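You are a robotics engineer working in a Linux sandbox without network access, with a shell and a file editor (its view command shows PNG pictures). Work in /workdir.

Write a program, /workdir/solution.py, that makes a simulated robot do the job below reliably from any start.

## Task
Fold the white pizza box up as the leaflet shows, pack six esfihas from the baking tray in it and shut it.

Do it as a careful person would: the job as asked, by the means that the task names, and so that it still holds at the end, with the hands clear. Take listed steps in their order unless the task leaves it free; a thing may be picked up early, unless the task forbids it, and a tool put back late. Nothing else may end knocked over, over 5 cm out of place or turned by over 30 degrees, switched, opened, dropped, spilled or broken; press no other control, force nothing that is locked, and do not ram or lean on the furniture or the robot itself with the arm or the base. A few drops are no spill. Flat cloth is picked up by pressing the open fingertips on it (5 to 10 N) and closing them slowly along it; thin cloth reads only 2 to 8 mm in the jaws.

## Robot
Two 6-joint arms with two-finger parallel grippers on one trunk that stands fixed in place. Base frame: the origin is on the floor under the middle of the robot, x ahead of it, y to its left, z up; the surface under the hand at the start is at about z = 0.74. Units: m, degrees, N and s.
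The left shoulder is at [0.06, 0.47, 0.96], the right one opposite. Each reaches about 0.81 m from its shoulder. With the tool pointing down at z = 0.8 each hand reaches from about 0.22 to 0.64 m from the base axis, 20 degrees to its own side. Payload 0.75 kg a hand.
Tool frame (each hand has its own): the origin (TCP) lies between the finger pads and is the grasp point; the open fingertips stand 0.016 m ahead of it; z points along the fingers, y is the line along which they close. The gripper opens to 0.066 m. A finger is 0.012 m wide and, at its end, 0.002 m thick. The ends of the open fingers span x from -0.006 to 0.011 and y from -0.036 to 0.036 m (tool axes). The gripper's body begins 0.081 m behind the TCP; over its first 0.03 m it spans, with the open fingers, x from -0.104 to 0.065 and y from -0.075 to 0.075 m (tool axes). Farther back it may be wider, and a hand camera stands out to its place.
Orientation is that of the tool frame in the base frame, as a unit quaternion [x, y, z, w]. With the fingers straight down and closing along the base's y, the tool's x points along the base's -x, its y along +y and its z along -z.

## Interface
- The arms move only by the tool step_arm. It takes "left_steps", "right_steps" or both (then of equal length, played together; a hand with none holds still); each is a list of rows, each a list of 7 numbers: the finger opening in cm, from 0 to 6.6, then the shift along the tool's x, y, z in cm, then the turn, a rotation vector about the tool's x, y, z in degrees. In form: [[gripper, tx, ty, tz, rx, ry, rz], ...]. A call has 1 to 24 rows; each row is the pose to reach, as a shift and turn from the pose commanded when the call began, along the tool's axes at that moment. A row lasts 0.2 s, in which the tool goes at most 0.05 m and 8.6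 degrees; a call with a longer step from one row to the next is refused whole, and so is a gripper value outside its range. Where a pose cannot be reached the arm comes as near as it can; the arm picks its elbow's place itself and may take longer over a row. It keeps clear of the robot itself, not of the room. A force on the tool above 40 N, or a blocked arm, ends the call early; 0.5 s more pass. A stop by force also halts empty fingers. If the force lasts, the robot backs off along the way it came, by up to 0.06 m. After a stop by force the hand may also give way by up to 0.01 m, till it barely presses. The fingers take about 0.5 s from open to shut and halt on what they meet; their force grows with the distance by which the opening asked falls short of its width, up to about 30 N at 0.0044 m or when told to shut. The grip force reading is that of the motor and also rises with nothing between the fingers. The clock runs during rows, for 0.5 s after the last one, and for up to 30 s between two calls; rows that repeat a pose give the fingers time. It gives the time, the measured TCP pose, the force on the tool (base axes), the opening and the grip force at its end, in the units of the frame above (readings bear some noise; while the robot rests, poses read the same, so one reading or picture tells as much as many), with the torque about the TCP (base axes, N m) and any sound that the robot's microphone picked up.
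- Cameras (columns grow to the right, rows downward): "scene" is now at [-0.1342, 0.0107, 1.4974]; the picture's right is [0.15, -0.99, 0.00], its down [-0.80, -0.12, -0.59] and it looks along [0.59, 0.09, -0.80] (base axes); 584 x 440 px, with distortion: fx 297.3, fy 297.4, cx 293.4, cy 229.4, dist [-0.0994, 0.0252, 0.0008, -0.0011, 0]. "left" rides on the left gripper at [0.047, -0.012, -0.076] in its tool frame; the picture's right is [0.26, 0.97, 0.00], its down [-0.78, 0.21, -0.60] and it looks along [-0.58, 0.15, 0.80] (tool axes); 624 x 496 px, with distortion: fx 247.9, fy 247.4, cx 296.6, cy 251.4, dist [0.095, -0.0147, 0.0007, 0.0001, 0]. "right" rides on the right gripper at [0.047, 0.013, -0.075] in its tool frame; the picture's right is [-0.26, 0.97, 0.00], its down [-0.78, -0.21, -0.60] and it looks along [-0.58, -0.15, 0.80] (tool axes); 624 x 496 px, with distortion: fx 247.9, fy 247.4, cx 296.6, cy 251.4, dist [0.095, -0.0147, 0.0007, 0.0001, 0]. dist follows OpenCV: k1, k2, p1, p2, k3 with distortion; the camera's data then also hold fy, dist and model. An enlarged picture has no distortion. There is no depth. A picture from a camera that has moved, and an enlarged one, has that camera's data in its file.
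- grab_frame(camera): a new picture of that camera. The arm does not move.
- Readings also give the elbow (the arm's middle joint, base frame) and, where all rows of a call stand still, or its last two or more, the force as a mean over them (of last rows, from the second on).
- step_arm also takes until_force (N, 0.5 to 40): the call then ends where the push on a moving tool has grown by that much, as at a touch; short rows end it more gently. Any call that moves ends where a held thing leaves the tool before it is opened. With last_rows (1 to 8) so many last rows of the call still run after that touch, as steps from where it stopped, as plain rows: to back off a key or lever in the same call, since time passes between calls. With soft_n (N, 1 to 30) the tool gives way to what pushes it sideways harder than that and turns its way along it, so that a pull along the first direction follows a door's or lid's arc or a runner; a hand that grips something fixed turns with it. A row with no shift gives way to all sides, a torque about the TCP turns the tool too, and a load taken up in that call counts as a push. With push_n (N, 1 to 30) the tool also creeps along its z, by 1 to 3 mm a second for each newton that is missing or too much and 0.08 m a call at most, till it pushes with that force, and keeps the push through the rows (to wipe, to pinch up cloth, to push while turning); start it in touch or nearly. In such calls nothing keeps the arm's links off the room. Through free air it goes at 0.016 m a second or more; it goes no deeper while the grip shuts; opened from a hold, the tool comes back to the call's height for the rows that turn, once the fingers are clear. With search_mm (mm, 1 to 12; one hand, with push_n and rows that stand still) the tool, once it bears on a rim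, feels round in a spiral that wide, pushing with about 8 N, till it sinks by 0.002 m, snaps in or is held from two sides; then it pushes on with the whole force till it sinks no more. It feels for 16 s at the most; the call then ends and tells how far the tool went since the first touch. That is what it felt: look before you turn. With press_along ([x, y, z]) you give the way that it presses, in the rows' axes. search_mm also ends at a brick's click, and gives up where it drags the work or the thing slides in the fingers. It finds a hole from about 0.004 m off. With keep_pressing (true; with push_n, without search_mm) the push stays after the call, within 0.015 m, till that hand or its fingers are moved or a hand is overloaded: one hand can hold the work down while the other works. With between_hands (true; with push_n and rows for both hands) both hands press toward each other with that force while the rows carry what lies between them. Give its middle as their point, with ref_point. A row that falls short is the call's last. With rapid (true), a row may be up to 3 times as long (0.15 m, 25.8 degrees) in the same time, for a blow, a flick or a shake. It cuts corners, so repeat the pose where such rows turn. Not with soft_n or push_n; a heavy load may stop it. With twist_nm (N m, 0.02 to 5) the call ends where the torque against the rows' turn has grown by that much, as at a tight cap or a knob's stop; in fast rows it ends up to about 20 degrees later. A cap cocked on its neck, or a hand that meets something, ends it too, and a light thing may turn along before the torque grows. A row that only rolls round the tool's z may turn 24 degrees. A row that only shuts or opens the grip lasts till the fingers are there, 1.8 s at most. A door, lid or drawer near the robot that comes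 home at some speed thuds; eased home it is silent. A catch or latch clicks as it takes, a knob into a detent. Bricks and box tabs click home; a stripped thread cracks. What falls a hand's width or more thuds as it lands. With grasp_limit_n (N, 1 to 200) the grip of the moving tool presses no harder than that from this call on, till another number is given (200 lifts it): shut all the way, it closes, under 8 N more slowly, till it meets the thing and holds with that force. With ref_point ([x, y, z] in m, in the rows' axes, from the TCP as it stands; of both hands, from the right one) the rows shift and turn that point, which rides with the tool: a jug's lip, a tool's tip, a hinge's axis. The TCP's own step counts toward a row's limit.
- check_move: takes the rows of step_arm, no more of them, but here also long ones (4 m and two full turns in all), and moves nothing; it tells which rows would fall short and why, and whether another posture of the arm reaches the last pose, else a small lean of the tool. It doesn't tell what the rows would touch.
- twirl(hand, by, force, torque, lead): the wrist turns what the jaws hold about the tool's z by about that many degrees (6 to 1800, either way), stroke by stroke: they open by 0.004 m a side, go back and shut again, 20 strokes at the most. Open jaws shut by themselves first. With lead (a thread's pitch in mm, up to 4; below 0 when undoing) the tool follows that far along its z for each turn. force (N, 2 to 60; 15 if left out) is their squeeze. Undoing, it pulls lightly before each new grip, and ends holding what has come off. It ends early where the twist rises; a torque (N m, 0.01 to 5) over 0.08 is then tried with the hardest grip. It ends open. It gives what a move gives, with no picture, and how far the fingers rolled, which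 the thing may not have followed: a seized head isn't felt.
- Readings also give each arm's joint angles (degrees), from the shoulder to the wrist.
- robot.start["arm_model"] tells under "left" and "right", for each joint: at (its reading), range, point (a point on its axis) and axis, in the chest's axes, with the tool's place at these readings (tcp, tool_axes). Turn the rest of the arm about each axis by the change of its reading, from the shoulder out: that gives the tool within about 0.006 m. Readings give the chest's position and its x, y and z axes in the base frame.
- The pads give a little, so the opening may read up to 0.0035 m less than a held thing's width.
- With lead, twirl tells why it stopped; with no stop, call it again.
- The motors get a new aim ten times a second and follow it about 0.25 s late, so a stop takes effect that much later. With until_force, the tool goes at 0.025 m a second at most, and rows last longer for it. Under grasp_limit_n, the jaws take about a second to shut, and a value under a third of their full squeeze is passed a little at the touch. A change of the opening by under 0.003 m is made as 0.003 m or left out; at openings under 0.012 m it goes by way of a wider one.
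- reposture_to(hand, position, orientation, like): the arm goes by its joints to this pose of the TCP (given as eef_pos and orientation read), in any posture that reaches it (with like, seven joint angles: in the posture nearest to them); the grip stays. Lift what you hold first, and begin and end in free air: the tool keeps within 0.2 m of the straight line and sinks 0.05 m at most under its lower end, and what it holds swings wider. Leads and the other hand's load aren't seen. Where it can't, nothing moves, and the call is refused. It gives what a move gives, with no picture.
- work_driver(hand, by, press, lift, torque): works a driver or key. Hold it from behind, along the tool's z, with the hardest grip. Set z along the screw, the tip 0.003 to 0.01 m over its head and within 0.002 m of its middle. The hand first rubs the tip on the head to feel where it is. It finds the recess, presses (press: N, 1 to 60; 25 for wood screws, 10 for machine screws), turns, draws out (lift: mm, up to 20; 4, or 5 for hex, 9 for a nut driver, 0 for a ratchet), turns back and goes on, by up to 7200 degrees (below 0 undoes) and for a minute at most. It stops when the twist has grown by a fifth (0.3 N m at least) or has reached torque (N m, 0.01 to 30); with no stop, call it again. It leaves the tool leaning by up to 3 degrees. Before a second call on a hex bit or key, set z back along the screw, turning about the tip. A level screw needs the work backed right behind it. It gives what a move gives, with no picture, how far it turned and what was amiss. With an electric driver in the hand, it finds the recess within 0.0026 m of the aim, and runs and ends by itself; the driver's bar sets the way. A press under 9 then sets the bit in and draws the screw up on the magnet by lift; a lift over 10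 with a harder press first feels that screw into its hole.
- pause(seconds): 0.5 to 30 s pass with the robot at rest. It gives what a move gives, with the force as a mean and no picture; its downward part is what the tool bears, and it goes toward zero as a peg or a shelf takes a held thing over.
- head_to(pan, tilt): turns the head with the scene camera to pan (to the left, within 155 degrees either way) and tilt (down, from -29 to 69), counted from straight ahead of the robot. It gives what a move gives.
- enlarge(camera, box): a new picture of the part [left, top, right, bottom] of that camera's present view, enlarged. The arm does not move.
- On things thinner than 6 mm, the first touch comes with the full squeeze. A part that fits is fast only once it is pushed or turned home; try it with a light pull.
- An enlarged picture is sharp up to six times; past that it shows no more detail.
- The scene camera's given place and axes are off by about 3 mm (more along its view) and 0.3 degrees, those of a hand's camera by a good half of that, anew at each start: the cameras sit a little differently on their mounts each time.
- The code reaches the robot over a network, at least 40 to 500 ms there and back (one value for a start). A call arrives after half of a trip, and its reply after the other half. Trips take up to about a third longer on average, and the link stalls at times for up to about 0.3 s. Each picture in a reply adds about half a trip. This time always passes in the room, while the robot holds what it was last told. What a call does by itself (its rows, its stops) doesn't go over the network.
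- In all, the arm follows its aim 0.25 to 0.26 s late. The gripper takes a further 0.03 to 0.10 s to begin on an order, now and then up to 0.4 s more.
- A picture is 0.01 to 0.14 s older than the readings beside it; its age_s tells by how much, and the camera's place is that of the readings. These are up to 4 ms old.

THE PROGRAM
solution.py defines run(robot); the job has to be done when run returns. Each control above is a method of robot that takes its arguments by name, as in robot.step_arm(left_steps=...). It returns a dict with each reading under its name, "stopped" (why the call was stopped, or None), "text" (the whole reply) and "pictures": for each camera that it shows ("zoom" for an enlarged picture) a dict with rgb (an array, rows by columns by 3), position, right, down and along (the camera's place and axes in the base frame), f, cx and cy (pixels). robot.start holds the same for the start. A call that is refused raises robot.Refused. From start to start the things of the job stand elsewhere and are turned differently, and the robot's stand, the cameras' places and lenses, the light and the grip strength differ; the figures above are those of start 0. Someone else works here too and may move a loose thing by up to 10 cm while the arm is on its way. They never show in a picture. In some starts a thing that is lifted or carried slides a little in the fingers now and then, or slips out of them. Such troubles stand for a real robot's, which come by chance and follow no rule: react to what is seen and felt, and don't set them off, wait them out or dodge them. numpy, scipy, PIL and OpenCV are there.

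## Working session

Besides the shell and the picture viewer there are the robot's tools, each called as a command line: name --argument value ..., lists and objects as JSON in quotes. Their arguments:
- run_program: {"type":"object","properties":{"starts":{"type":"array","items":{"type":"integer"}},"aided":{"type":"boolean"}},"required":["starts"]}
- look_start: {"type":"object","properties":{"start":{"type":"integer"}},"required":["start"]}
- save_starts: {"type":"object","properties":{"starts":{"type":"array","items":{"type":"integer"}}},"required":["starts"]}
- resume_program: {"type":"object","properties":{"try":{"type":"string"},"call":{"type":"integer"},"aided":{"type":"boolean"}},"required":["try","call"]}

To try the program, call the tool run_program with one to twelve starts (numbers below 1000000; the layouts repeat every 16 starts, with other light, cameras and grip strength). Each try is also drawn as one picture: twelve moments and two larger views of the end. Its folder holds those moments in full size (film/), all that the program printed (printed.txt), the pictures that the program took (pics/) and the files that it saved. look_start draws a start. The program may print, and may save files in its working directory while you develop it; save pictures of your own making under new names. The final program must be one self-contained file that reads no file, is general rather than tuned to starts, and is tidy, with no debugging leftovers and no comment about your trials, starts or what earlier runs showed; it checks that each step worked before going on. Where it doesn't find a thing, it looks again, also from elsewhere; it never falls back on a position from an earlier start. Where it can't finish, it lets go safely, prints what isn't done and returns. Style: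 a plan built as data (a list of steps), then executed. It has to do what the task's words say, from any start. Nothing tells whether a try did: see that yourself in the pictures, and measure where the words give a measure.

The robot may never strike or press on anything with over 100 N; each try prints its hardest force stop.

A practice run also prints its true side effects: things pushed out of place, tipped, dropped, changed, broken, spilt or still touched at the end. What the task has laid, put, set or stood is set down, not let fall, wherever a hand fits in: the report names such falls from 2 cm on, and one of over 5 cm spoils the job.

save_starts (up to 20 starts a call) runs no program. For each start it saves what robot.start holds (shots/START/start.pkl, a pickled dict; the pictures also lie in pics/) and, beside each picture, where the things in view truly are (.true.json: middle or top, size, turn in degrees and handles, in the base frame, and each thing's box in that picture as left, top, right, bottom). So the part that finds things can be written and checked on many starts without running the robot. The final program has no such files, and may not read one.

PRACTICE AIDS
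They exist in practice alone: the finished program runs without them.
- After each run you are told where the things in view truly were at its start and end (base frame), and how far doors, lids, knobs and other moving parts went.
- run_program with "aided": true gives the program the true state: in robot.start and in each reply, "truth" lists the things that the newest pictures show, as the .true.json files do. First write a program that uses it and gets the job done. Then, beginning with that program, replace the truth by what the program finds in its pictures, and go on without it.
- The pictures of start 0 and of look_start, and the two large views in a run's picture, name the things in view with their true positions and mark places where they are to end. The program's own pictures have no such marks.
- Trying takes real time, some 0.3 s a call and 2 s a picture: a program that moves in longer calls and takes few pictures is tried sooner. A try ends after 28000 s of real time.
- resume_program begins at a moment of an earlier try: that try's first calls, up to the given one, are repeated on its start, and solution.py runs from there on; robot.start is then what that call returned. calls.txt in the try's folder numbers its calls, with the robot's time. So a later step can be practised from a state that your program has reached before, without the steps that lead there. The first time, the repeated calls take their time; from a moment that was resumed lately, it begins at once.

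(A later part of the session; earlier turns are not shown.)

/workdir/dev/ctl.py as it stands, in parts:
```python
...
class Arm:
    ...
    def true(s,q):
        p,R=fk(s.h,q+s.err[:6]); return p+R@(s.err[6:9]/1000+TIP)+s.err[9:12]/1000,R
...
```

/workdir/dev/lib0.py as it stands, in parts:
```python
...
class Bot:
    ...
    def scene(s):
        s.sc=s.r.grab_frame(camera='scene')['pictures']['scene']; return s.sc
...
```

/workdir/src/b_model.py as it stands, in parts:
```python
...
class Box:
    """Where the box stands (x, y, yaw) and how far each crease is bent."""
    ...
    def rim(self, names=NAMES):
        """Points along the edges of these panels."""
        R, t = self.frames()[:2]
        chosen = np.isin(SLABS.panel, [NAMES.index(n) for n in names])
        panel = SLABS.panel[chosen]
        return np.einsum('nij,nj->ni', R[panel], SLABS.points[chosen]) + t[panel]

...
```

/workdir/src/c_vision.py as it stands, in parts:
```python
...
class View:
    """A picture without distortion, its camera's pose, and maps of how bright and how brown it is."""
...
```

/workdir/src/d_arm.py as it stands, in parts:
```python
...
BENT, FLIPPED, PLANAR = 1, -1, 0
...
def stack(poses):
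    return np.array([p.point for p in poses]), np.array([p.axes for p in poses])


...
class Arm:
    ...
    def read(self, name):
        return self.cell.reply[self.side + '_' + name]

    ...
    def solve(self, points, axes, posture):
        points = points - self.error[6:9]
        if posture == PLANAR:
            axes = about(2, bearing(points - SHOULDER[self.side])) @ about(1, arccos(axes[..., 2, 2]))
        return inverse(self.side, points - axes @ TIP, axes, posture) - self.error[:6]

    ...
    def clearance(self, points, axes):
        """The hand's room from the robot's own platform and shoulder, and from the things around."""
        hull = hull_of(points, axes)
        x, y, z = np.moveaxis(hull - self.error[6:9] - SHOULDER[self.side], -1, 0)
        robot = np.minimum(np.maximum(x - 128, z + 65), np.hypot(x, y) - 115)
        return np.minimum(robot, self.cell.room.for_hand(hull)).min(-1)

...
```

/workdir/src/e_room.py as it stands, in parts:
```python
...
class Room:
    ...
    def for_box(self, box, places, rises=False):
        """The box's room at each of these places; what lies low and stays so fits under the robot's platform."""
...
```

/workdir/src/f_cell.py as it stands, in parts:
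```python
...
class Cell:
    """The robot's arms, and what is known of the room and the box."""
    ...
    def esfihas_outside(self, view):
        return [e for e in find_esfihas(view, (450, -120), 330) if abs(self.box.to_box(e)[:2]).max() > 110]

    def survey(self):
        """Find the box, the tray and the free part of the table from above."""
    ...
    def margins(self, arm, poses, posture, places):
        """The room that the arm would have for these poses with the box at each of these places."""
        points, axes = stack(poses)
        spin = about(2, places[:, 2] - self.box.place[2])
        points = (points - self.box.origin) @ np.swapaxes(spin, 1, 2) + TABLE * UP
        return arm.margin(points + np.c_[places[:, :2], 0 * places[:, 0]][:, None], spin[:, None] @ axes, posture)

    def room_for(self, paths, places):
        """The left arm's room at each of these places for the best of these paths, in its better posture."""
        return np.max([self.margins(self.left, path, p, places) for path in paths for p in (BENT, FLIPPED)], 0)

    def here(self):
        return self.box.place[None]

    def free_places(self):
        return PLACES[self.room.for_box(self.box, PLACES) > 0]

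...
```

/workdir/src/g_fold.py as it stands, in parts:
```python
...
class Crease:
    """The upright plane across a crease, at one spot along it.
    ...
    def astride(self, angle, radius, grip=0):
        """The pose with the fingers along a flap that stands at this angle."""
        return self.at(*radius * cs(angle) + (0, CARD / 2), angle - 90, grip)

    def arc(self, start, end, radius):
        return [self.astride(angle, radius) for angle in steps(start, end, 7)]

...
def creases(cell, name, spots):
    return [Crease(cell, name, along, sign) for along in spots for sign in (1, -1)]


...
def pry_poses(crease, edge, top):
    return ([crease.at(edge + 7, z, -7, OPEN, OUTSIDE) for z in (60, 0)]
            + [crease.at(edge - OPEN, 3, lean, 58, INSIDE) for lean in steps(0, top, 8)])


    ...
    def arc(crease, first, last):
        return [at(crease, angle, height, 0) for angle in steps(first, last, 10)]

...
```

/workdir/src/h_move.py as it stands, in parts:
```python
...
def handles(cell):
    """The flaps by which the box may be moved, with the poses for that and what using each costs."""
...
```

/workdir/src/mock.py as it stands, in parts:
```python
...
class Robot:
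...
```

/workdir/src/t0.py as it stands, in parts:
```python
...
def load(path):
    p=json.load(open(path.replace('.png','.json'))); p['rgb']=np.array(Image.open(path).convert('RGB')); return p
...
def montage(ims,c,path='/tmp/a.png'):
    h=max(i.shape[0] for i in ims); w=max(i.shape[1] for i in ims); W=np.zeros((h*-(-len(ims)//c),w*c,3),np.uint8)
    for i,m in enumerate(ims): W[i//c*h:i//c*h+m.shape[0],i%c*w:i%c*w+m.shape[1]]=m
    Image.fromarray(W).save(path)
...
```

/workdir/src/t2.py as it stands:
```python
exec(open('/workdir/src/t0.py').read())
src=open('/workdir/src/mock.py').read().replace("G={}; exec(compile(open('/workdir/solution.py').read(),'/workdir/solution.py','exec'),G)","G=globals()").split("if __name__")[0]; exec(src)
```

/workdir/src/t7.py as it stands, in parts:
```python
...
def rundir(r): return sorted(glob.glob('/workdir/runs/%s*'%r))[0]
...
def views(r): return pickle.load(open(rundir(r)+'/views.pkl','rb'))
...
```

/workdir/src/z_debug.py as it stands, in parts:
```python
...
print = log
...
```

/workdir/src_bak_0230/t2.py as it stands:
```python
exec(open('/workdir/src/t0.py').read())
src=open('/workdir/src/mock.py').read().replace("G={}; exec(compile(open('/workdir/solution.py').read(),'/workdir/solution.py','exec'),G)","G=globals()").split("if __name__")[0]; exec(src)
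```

```bash
cd /workdir/runs; grep -n -B22 -A4 "confirm left False.* pic 30 " 094_start12/log.txt | cut -c1-170
```

```text
76-STEP draw_over far side call 127 real 171
77- hover fs 102 0 +1 +1 130 pic 25 t 221 place 380 160 22 d 0.7 -0.9 -0.3  
78-   131 draw_over l @ 89 -1 15 e -1 1 0 F 0 -1 3 g 66.1 0N  box 379 161 23  
79-   132 touch l @ 90 -1 11 e 1 1 -0 F -6 4 2 g 66.1 0N  box 379 161 23  
80-   133 touch l @ 90 -1 5 e 1 -1 6 F -7 6 13 g 66.1 0N  box 380 160 23  
81-   134 draw_over l @ 90 -2 4 e 1 -1 0 F 6 -2 24 g 65.5 0N  box 380 160 23  
82-   135 draw_over l @ 72 -2 16 e 8 -1 8 F -1 2 17 g 17.7 5N ffe=-12 fs=142 fbe=-13 box 381 162 23  
83-   136 draw_over l @ 93 -3 5 e -5 -1 1 F -5 2 15 g 65.8 1N ffe=-0 fs=78 fbe=-2 box 380 161 23  
84-   137 draw_over l @ 102 -0 60 e 0 1 -1 F 0 0 -4 g 65.5 0N  box 380 161 23  
85- LOOK 142 pic 27 t 243 place 381 160 23 d 0.9 -1.1 -0.2 fs=79 ffe=0 fbe=-3 
86-STEP lever_side near side call 142 real 196
87- MOVE
88- hover fs 102 60 +1 +1 145 pic 28 t 252 place 381 160 22 d 0.7 -1.0 -0.3  
89-   146 move_box l @ 104 58 19 e -1 -1 1 F 2 -0 3 g 31.6 0N  box 380 161 23  
90-   147 move_box l @ 106 58 18 e -0 1 -0 F -7 2 3 g 1.7 33N  box 379 162 23  
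91-   148 fingers l @ 106 58 18 e -0 1 -0 F -7 3 3 g 1.7 33N  box 379 162 23  
92-   149 move_box l @ 106 58 18 e -0 -0 -0 F -13 8 4 g 1.7 33N  box 428 163 -10  
93-   150 move_box l @ 120 58 81 e 2 -1 11 F -22 12 3 g 31.9 0N  box 428 163 -10  
94-   151 fingers l @ 126 56 106 e 8 -2 35 F 3 -1 2 g 65.8 0N  box 428 163 -10  ['stopped in row 1 (left hand): the force on the tool passed its limit at 40 N (the readin
95-again: stopped in row 1 (left hand): the force on the tool passed its limit at 40 N (the readings are from after the stop); the commanded pose is now the measured one
96- LOOK 154 pic 29 t 264 place 408 200 -12 d -20.2 36.9 -1.4  
97-STEP lever_side near side call 154 real 216
98: confirm left False 157 pic 30 t 270 place 408 200 -12 d -20.2 36.9 -1.4  
99- LOOK 160 pic 31 t 273 place 428 163 -10 d -0.5 0.7 0.4  
100-again: the box has moved
101- LOOK 162 pic 32 t 275 place 429 163 -10 d 0.3 -0.1 0.2  
102-STEP lever_side near side call 162 real 225
```

```bash
cd /workdir/runs; for s in 0 1 7; do echo "== $s"; awk '/^STEP fold_strip/{exit} {print}' 094_start$s/log.txt | grep -B7 "^again: stopped" | cut -c1-135; done
```

```text
== 0
   244 touch l @ -92 46 10 e -2 -0 -1 F -0 -1 4 g 65.7 0N  box 459 161 -4  
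   245 settle l @ -90 46 10 e 1 0 -1 F -4 4 2 g 65.7 0N  box 459 161 -4  
   246 settle l @ -90 46 10 e 1 0 -1 F 4 -5 -3 g 65.7 0N  box 459 161 -4  
   247 settle l @ -91 45 12 e -0 -0 1 F 5 -4 -4 g 65.7 0N  box 459 161 -4  
   248 touch l @ -91 46 4 e 0 -0 5 F -8 7 15 g 64.7 0N  box 460 160 -4  
   249 draw_over l @ -91 46 4 e 0 -1 0 F -4 3 22 g 65.3 0N  box 460 160 -4  
   250 draw_over l @ -72 45 17 e -8 -1 9 F 7 -4 3 g 39.3 1N ns=119 nbe=1 box 457 160 -4  ['stopped in row 10 (left hand): the force on 
again: stopped in row 10 (left hand): the force on the tool passed its limit at 40 N (the readings are from after the stop); the comman
--
STEP draw_over near side call 258 real 385
 hover ns -102 45 +1 +1 261 pic 46 t 491 place 482 163 1 d -0.5 0.2 0.2  
   262 draw_over l @ -90 45 16 e -0 0 1 F 2 -2 2 g 66.0 0N  box 482 163 0  
   263 touch l @ -91 45 11 e -1 0 0 F -5 4 3 g 66.0 0N  box 482 163 0  
   264 touch l @ -87 43 4 e 3 -2 5 F -3 1 11 g 65.3 0N  box 482 163 0  
   265 draw_over l @ -88 42 4 e 2 -2 1 F 3 -4 20 g 66.0 0N  box 482 163 0  
   266 draw_over l @ -70 42 17 e -8 -3 9 F 6 -4 4 g 41.3 0N ns=120 nbe=1 box 478 163 0  ['stopped in row 10 (left hand): the force on t
again: stopped in row 10 (left hand): the force on the tool passed its limit at 40 N (the readings are from after the stop); the comman
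== 1
   237 pry l @ -119 -34 6 e -6 -0 1 F -12 3 13 g 65.9 3N  box 437 308 -4  
   238 pry l @ -118 -34 4 e 0 -0 2 F -8 3 29 g 64.6 0N  box 437 308 -4  
   239 fingers l @ -115 -34 4 e 3 -1 2 F -4 3 26 g 58.3 0N  box 437 308 -4  
   240 pry l @ -112 -35 10 e 2 -1 0 F -8 4 27 g 54.3 7N ns=39 box 437 308 -4  
   241 pry l @ -108 -35 15 e 2 -1 0 F -11 5 30 g 50.7 10N ns=56 box 437 308 -4  
   242 pry l @ -103 -35 19 e 3 -1 -0 F -12 6 33 g 46.4 7N ns=74 box 437 308 -4  
   243 pry l @ -103 -35 19 e -1 -1 -1 F 3 -0 3 g 44.8 3N ns=76 box 437 308 -4  ['stopped in row 3 (left hand): the force on the tool pa
again: stopped in row 3 (left hand): the force on the tool passed its limit at 40 N (the readings are from after the stop); the command
--
 hover ns -102 0 +1 +1 282 pic 49 t 492 place 423 496 -25 d -2.8 -0.9 0.1  
   283 draw_over l @ -94 -2 15 e -2 0 -0 F 1 -0 2 g 65.9 0N  box 426 497 -25  
   284 touch l @ -91 -2 11 e 0 0 0 F -4 -0 3 g 65.9 0N  box 426 497 -25  
   285 touch l @ -91 -2 3 e 1 1 4 F -10 -4 24 g 65.0 0N  box 426 497 -25  
   286 draw_over l @ -91 -2 3 e 1 1 1 F -4 -1 30 g 65.2 0N  box 426 497 -25  
   287 draw_over l @ -69 -1 17 e -2 1 11 F -4 -0 7 g 17.5 3N nbe=-21 ns=143 nfe=-21 box 426 499 -24  ['stopped in row 16 (left hand): t
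   288 draw_over l @ -69 -1 19 e -2 2 12 F -5 -0 6 g 21.7 1N nbe=-14 ns=140 nfe=-14 box 426 499 -24  ['stopped in row 3 (left hand): th
again: stopped in row 3 (left hand): the force on the tool passed its limit at 50 N (the readings are from after the stop); the command
== 7
   234 touch l @ -121 -133 5 e 0 0 5 F -5 8 14 g 64.8 0N  box 418 283 -0  
   235 pry l @ -122 -126 5 e -1 -3 1 F 4 -8 -2 g 65.9 0N nbe=1 box 418 283 -0  
   236 pry l @ -122 -126 3 e -1 0 2 F 4 -4 14 g 65.9 0N  box 418 283 -0  
   237 fingers l @ -122 -125 3 e -1 0 2 F 1 -4 14 g 65.1 5N  box 418 283 -0  
   238 pry l @ -123 -122 14 e -2 1 1 F 3 -4 11 g 64.0 3N nfe=26 box 418 283 -0  
   239 pry l @ -122 -117 21 e -1 2 0 F -6 5 30 g 61.8 4N nfe=44 box 418 283 -0  
   240 pry l @ -124 -128 23 e -2 1 6 F 0 -2 4 g 65.1 0N nfe=18 box 419 291 -0  ['stopped in row 2 (left hand): the force on the tool pa
again: stopped in row 2 (left hand): the force on the tool passed its limit at 47 N (the readings are from after the stop); the command
--
   274 pry l @ -115 -36 5 e -7 0 0 F -12 7 18 g 65.1 3N  box 421 291 -1  
   275 pry l @ -115 -36 3 e -1 0 2 F -8 5 28 g 63.6 0N  box 421 291 -1  
   276 fingers l @ -112 -36 3 e 3 0 2 F -5 3 25 g 56.2 0N  box 421 291 -1  
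   277 pry l @ -109 -36 10 e 1 -0 1 F -8 5 27 g 53.6 10N ns=38 box 421 291 -1  
   278 pry l @ -106 -37 14 e 2 -0 0 F -12 7 32 g 50.3 1N ns=54 box 421 291 -1  
   279 pry l @ -101 -37 18 e 2 -1 0 F -13 8 34 g 46.6 8N ns=71 box 421 291 -1  
   280 pry l @ -104 -36 21 e -0 -2 2 F 4 -1 6 g 54.4 0N ns=35 box 425 290 -0  ['stopped in row 3 (left hand): the force on the tool pas
again: stopped in row 3 (left hand): the force on the tool passed its limit at 40 N (the readings are from after the stop); the command
```

```bash
cd /workdir/src; cat t0.py; cat t4.py t4.sh; python3 - <<'E'
import json
for s in (12,3):
    for t in json.load(open('/workdir/shots/%d/pics/000_scene.true.json'%s)) if False else []: pass
import glob
for s in range(16):
    f=glob.glob('/workdir/shots/%d/**/*scene.true.json'%s,recursive=True)[0]
    d=json.load(open(f)); d=d if isinstance(d,list) else d.get('things',d)
    for t in d:
        if t['name']=='leaflet': print(s,{k:v for k,v in t.items() if k!='box'})
E
```

```text
import sys,glob,json,time,pickle
for f in sorted(glob.glob('/workdir/src/[a-r]_*.py')): exec(compile(open(f).read(),f,'exec'))
from PIL import Image
np.set_printoptions(suppress=True,precision=1,linewidth=200)
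def load(path):
    p=json.load(open(path.replace('.png','.json'))); p['rgb']=np.array(Image.open(path).convert('RGB')); return p
def draw(view,box,k=1):
    im=cv2.resize(np.clip(view.rgb*220,0,255).astype(np.uint8),None,fx=k,fy=k,interpolation=cv2.INTER_CUBIC); e=expected_edges(view,box); _,st,hid=edge_evidence(view,e,1.5)
    for p,s,h in zip(e.pixels,st.max(1),hid): cv2.circle(im,tuple(np.round(((p+.5)*k-.5)*16).astype(int)),14,(0,255,0) if s>0.12 else (0,80,255) if h else (255,0,0),-1,cv2.LINE_AA,4)
    return im
def montage(ims,c,path='/tmp/a.png'):
    h=max(i.shape[0] for i in ims); w=max(i.shape[1] for i in ims); W=np.zeros((h*-(-len(ims)//c),w*c,3),np.uint8)
    for i,m in enumerate(ims): W[i//c*h:i//c*h+m.shape[0],i%c*w:i%c*w+m.shape[1]]=m
    Image.fromarray(W).save(path)
def truth0(n): return json.load(open('/workdir/shots/%d/pics/000_scene.true.json'%n))
"""Offline planner test: moves succeed, looks give the nominal outcome."""
exec(open('/workdir/src/t2.py').read())
def trial(n):
    global pick_up,set_down,expect
    r=Robot(n); cell=Cell(r); T=[t for t in truth0(n)['things']]; b=[t for t in T if t['name']=='white pizza box'][0]
    view=View(pickle.load(open('/workdir/over/%d.pkl'%n,'rb'))); cell.box=Box((b['centre'][0]*1000,b['centre'][1]*1000,b['yaw']))
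    es=[e for e in FE(view,(450,-120),330) if abs(cell.box.to_box(e)[:2]).max()>110]; cell.room.survey(view,cell.box,es); cell.left.measured=True; cell.clicks=2
    out=[]; last=[cell.box.place.copy()]
    def look():
        if abs(cell.box.place-last[0]).max()>1: out.append('->(%.0f,%.0f,%.0f)'%tuple(cell.box.place)); last[0]=cell.box.place.copy()
        cell.box=cell.box.bent(cell.outcomes[0] if cell.outcomes else {}); cell.focus=None; cell.outcomes=[]
    ch=cell.choose
    def choose(o,p):
        c,post=ch(o,p); out.append('%s%+.0f'%(''.join(w[0] for w in getattr(c,'name','SHUT').split()),cell.margins(cell.left,p(c),post,cell.here())[0])); return c,post
    def pu(a,s,t):
        out.append('%s%d'%(a.side[0].upper(),t)); k=[i for i,e in enumerate(es) if np.linalg.norm(e-s)<5]
        a.go(round_esfiha(a,s,t,75,OPEN),CARRYING[a.side]); a.path([round_esfiha(a,s,t,4,50)])
        if k: del es[k[0]]
        else: out[-1]+='*'; cell.packed=[e for e in cell.packed if np.linalg.norm(e-cell.box.to_box(s)[:2])>5]
        return s,6
    def sd(a,p,t,h):
        SD(a,p,t,h)
        if outside_by(cell.box,p)<0: cell.packed.append(cell.box.to_box(p)[:2])
        else: es.append(p); out[-1]+='T'
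    def expect(h,o):
        if not h and o not in ('the esfiha is not in the fingers','the esfiha has slipped out'): raise Retry(o)
    pick_up=pu; set_down=sd; cell.outside=es
    cell.look=look; cell.confirm=lambda a:True; cell.choose=choose; cell.overview=lambda:None; cell.esfihas_outside=lambda v:es
    def measure(arm,count):
        out.append('views %d'%len([c for spot in product((-90, 90), (-120, 120, 320), [0]) for c in arm.viewpoints(cell.box.to_world(spot), 230, (-25, 0, 20, 40))]))
    cell.measure=measure
    Arm.settle=lambda s:0; Arm.view=lambda s:0
    def touch(s,pose,push): s.path([pose]); return 0
    Arm.touch=touch
    if os.environ.get('PACK'): cell.box=cell.box.bent({**LOCKED,'near back ear':85,'far back ear':85,'back wall':10,'near wing':89,'far wing':89,'flap':58})
    for stage in PLAN[6 if os.environ.get('PACK') else 1:]:
        stage=stage._replace(look=lambda c:look())
        if not work(cell,stage): out.append('GIVEUP %s'%stage.title); break
        out.append('|')
    print(n,' '.join(out),r.n); return cell
SD,FE=set_down,find_esfihas
if __name__=='__main__':
    for n in map(int,sys.argv[1:]): trial(n)
cd /workdir/src; a=("$@"); h=$(( (${#a[@]}+1)/2 )); OMP_NUM_THREADS=1 python t4.py "${a[@]:0:h}" > /tmp/o1 2>&1 & OMP_NUM_THREADS=1 python t4.py "${a[@]:h}" > /tmp/o2 2>&1; wait; cat /tmp/o1 /tmp/o2 | uniq -c | sed -E 's/( ->\([^)]*\))\1+/\1*/g' | cut -c5-620
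1 {'name': 'leaflet', 'centre': [0.682, 0.249, 0.873], 'size': [0.42, 0.193, 0.265], 'yaw': -84.0, 'tilt': 0, 'foot_top_z': [0.74, 1.005]}
```

View /workdir/runs/094_start12/film.png

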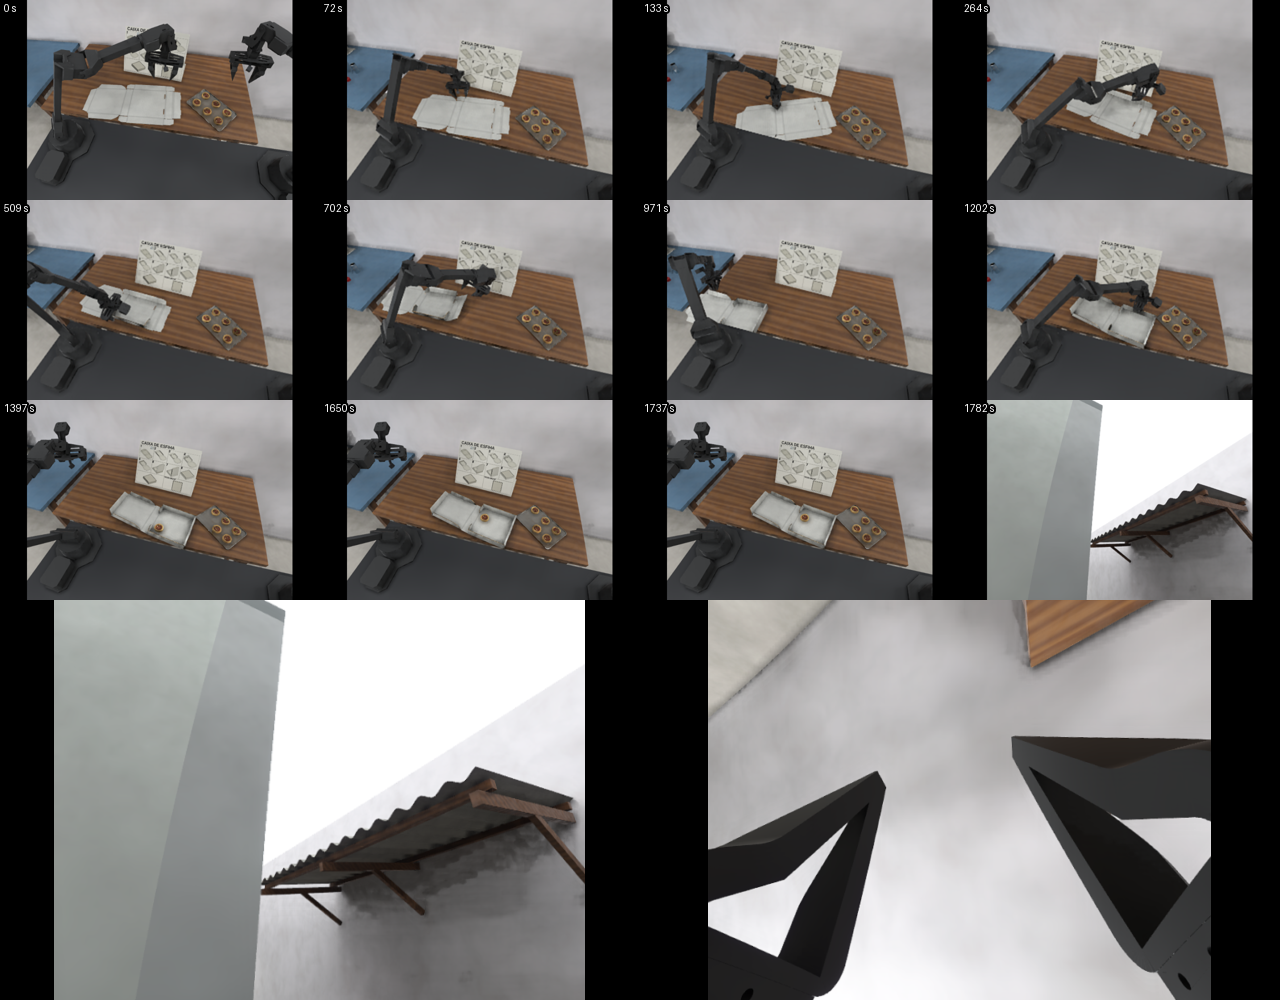

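```bash
cd /workdir/src; head -12 ../runs/094_start3/log.txt | cut -c1-200; cat > /tmp/s3.py <<'E'
exec(open('/workdir/src/t7.py').read())
r='094_start3'; V=views(r); cell=Cell(Robot(3)); x=V[-1]
view=View(pickle.load(open(rundir(r)+'/overview4.pkl','rb'))); cell.box=Box(x['place'],x['angles']*0); cell.left.error=x['error']
cell.room.survey(view,cell.box,cell.esfihas_outside(view)); print(cell.box.place,cell.room.for_box(cell.box,cell.here()),len(cell.free_places()))
for (crease,poses,prying,cost),post in product(handles(cell),(BENT,FLIPPED)):
    print(crease.name,crease.sign,post,'pry %.0f'%cell.room_for([prying],cell.here())[0],'grip %.0f'%cell.margins(cell.left,poses,post,cell.here())[0], 'clear %.0f'%cell.left.clearance(*stack(poses)).min(), cell.left.solve(poses[-1].point,poses[-1].axes,post))
for spot in (-138,135):
  for c in creases(cell,'far side',[spot]):
    for post in (BENT,FLIPPED):
      for nm,p in (('pry',pry_poses(c,40,36)),('later',[Crease(cell,'far side',spot/2,c.sign).astride(70,70,40)]+Crease(cell,'far side',spot/2,c.sign).arc(65,140,7))):
        print(spot,c.sign,post,nm,'%.0f'%cell.margins(cell.left,p,post,cell.here())[0],'clear %.0f'%cell.left.clearance(*stack(p)).min(),end=' | ')
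      print()
im=np.dstack([np.clip(128+f,0,255) for f in (cell.room.leaflet,cell.room.tray,cell.room.edge)]).astype(np.uint8); im[cell.room.leaflet<0]=(255,0,0); im[cell.room.tray<0]=(0,255,0)
for p in cell.box.rim(): im[int(p[0]/5),int((p[1]+700)/5)]=255
montage([cv2.resize(im[::-1,::-1],None,fx=2,fy=2),(np.clip(view.rgb,0,1)*255).astype(np.uint8)],2)
E
python3 /tmp/s3.py
```

```text
STEP start call 0 real 0
MEASURED left [ 0.  -0.   0.1 -0.7 -0.   1.8  1.8 -8.2  1.2 -1.8 -0.2  3.  -0.1  0.1 -0. ] box [369.6 187.6   2.2] [367. 194.   2.]
   31 touch l @ -3 1 10 e -3 1 -1 F 0 2 2 g 39.8 0N  box 370 188 2  
   32 settle l @ -2 0 10 e -2 0 -1 F -5 4 2 g 39.8 0N  box 370 188 2  
   33 settle l @ 2 -1 11 e 2 -1 -0 F -3 3 1 g 39.8 0N  box 370 188 2  
   34 settle l @ -0 1 11 e -0 1 0 F 6 -4 -5 g 39.8 0N  box 370 188 2  
   35 touch l @ -0 1 7 e -0 1 8 F -10 9 23 g 39.1 0N  box 370 188 2  
   36 start l @ -0 1 42 e -0 0 -1 F -1 1 -5 g 39.8 0N  box 370 187 2  
   37 fingers l @ 2 -1 44 e 2 -2 1 F 3 -3 -4 g 65.8 0N  box 370 187 2  
 LOOK 40 pic 10 t 78 place 370 186 2 d 0.1 -0.3 0.0  
STEP lever_side far side call 40 real 48
 MOVE
[369.8 186.1   2.2] [0.] 2369
near front ear 1 1 pry -48 grip -41 clear -41 [  70.4   65.1   47.   -11.4  108.  -108.7]
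near front ear 1 -1 pry -48 grip -41 clear -41 [  70.4   65.1   47.   168.6 -108.    71.3]
near front ear -1 1 pry -3 grip -20 clear 2 [ 69.9  65.7  45.9 -11.8 108.5  70.6]
near front ear -1 -1 pry -3 grip -21 clear 2 [  69.9   65.7   45.9  168.2 -108.5 -109.4]
near back ear 1 1 pry -11 grip -13 clear -13 [  5.9  21.2 155.7  95.6  41.7 -87.5]
near back ear 1 -1 pry -11 grip -13 clear -13 [  5.9  21.2 155.7 -84.4 -41.6  92.5]
near back ear -1 1 pry -51 grip -59 clear -59 [  6.2  21.2 156.9  97.   41.8  90.9]
near back ear -1 -1 pry -51 grip -59 clear -59 [  6.2  21.2 156.9 -83.  -41.7 -89.1]
far front ear 1 1 pry -16 grip -19 clear 38 [  50.6   82.2   11.1  -26.9  119.2 -135.5]
far front ear 1 -1 pry -16 grip -19 clear 38 [  50.6   82.2   11.1  153.1 -119.1   44.5]
far front ear -1 1 pry -22 grip -19 clear 2 [ 50.2  82.2  11.1 -27.1 119.   44.1]
far front ear -1 -1 pry -22 grip -19 clear 2 [  50.2   82.2   11.1  152.9 -119.  -135.9]
far back ear 1 1 pry -32 grip -4 clear -4 [  1.2  39.5 101.9  57.9  52.7 -40.5]
far back ear 1 -1 pry -32 grip -4 clear -4 [   1.2   39.5  101.9 -122.1  -52.6  139.5]
far back ear -1 1 pry -4 grip 3 clear 3 [  1.3  38.8 103.5  58.5  52.2 138.6]
far back ear -1 -1 pry -4 grip 3 clear 3 [   1.3   38.8  103.5 -121.5  -52.1  -41.4]
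-138 1 1 pry -16 clear 20 | -138 1 1 later -11 clear 1 | 
-138 1 -1 pry -51 clear 20 | -138 1 -1 later -92 clear 1 | 
-138 -1 1 pry -16 clear 18 | -138 -1 1 later -46 clear -0 | 
-138 -1 -1 pry -52 clear 18 | -138 -1 -1 later -93 clear -0 | 
135 1 1 pry -20 clear -20 | 135 1 1 later -18 clear -18 | 
135 1 -1 pry -116 clear -20 | 135 1 -1 later -125 clear -18 | 
135 -1 1 pry -52 clear -20 | 135 -1 1 later -73 clear -20 | 
135 -1 -1 pry -118 clear -20 | 135 -1 -1 later -127 clear -20 | 
```

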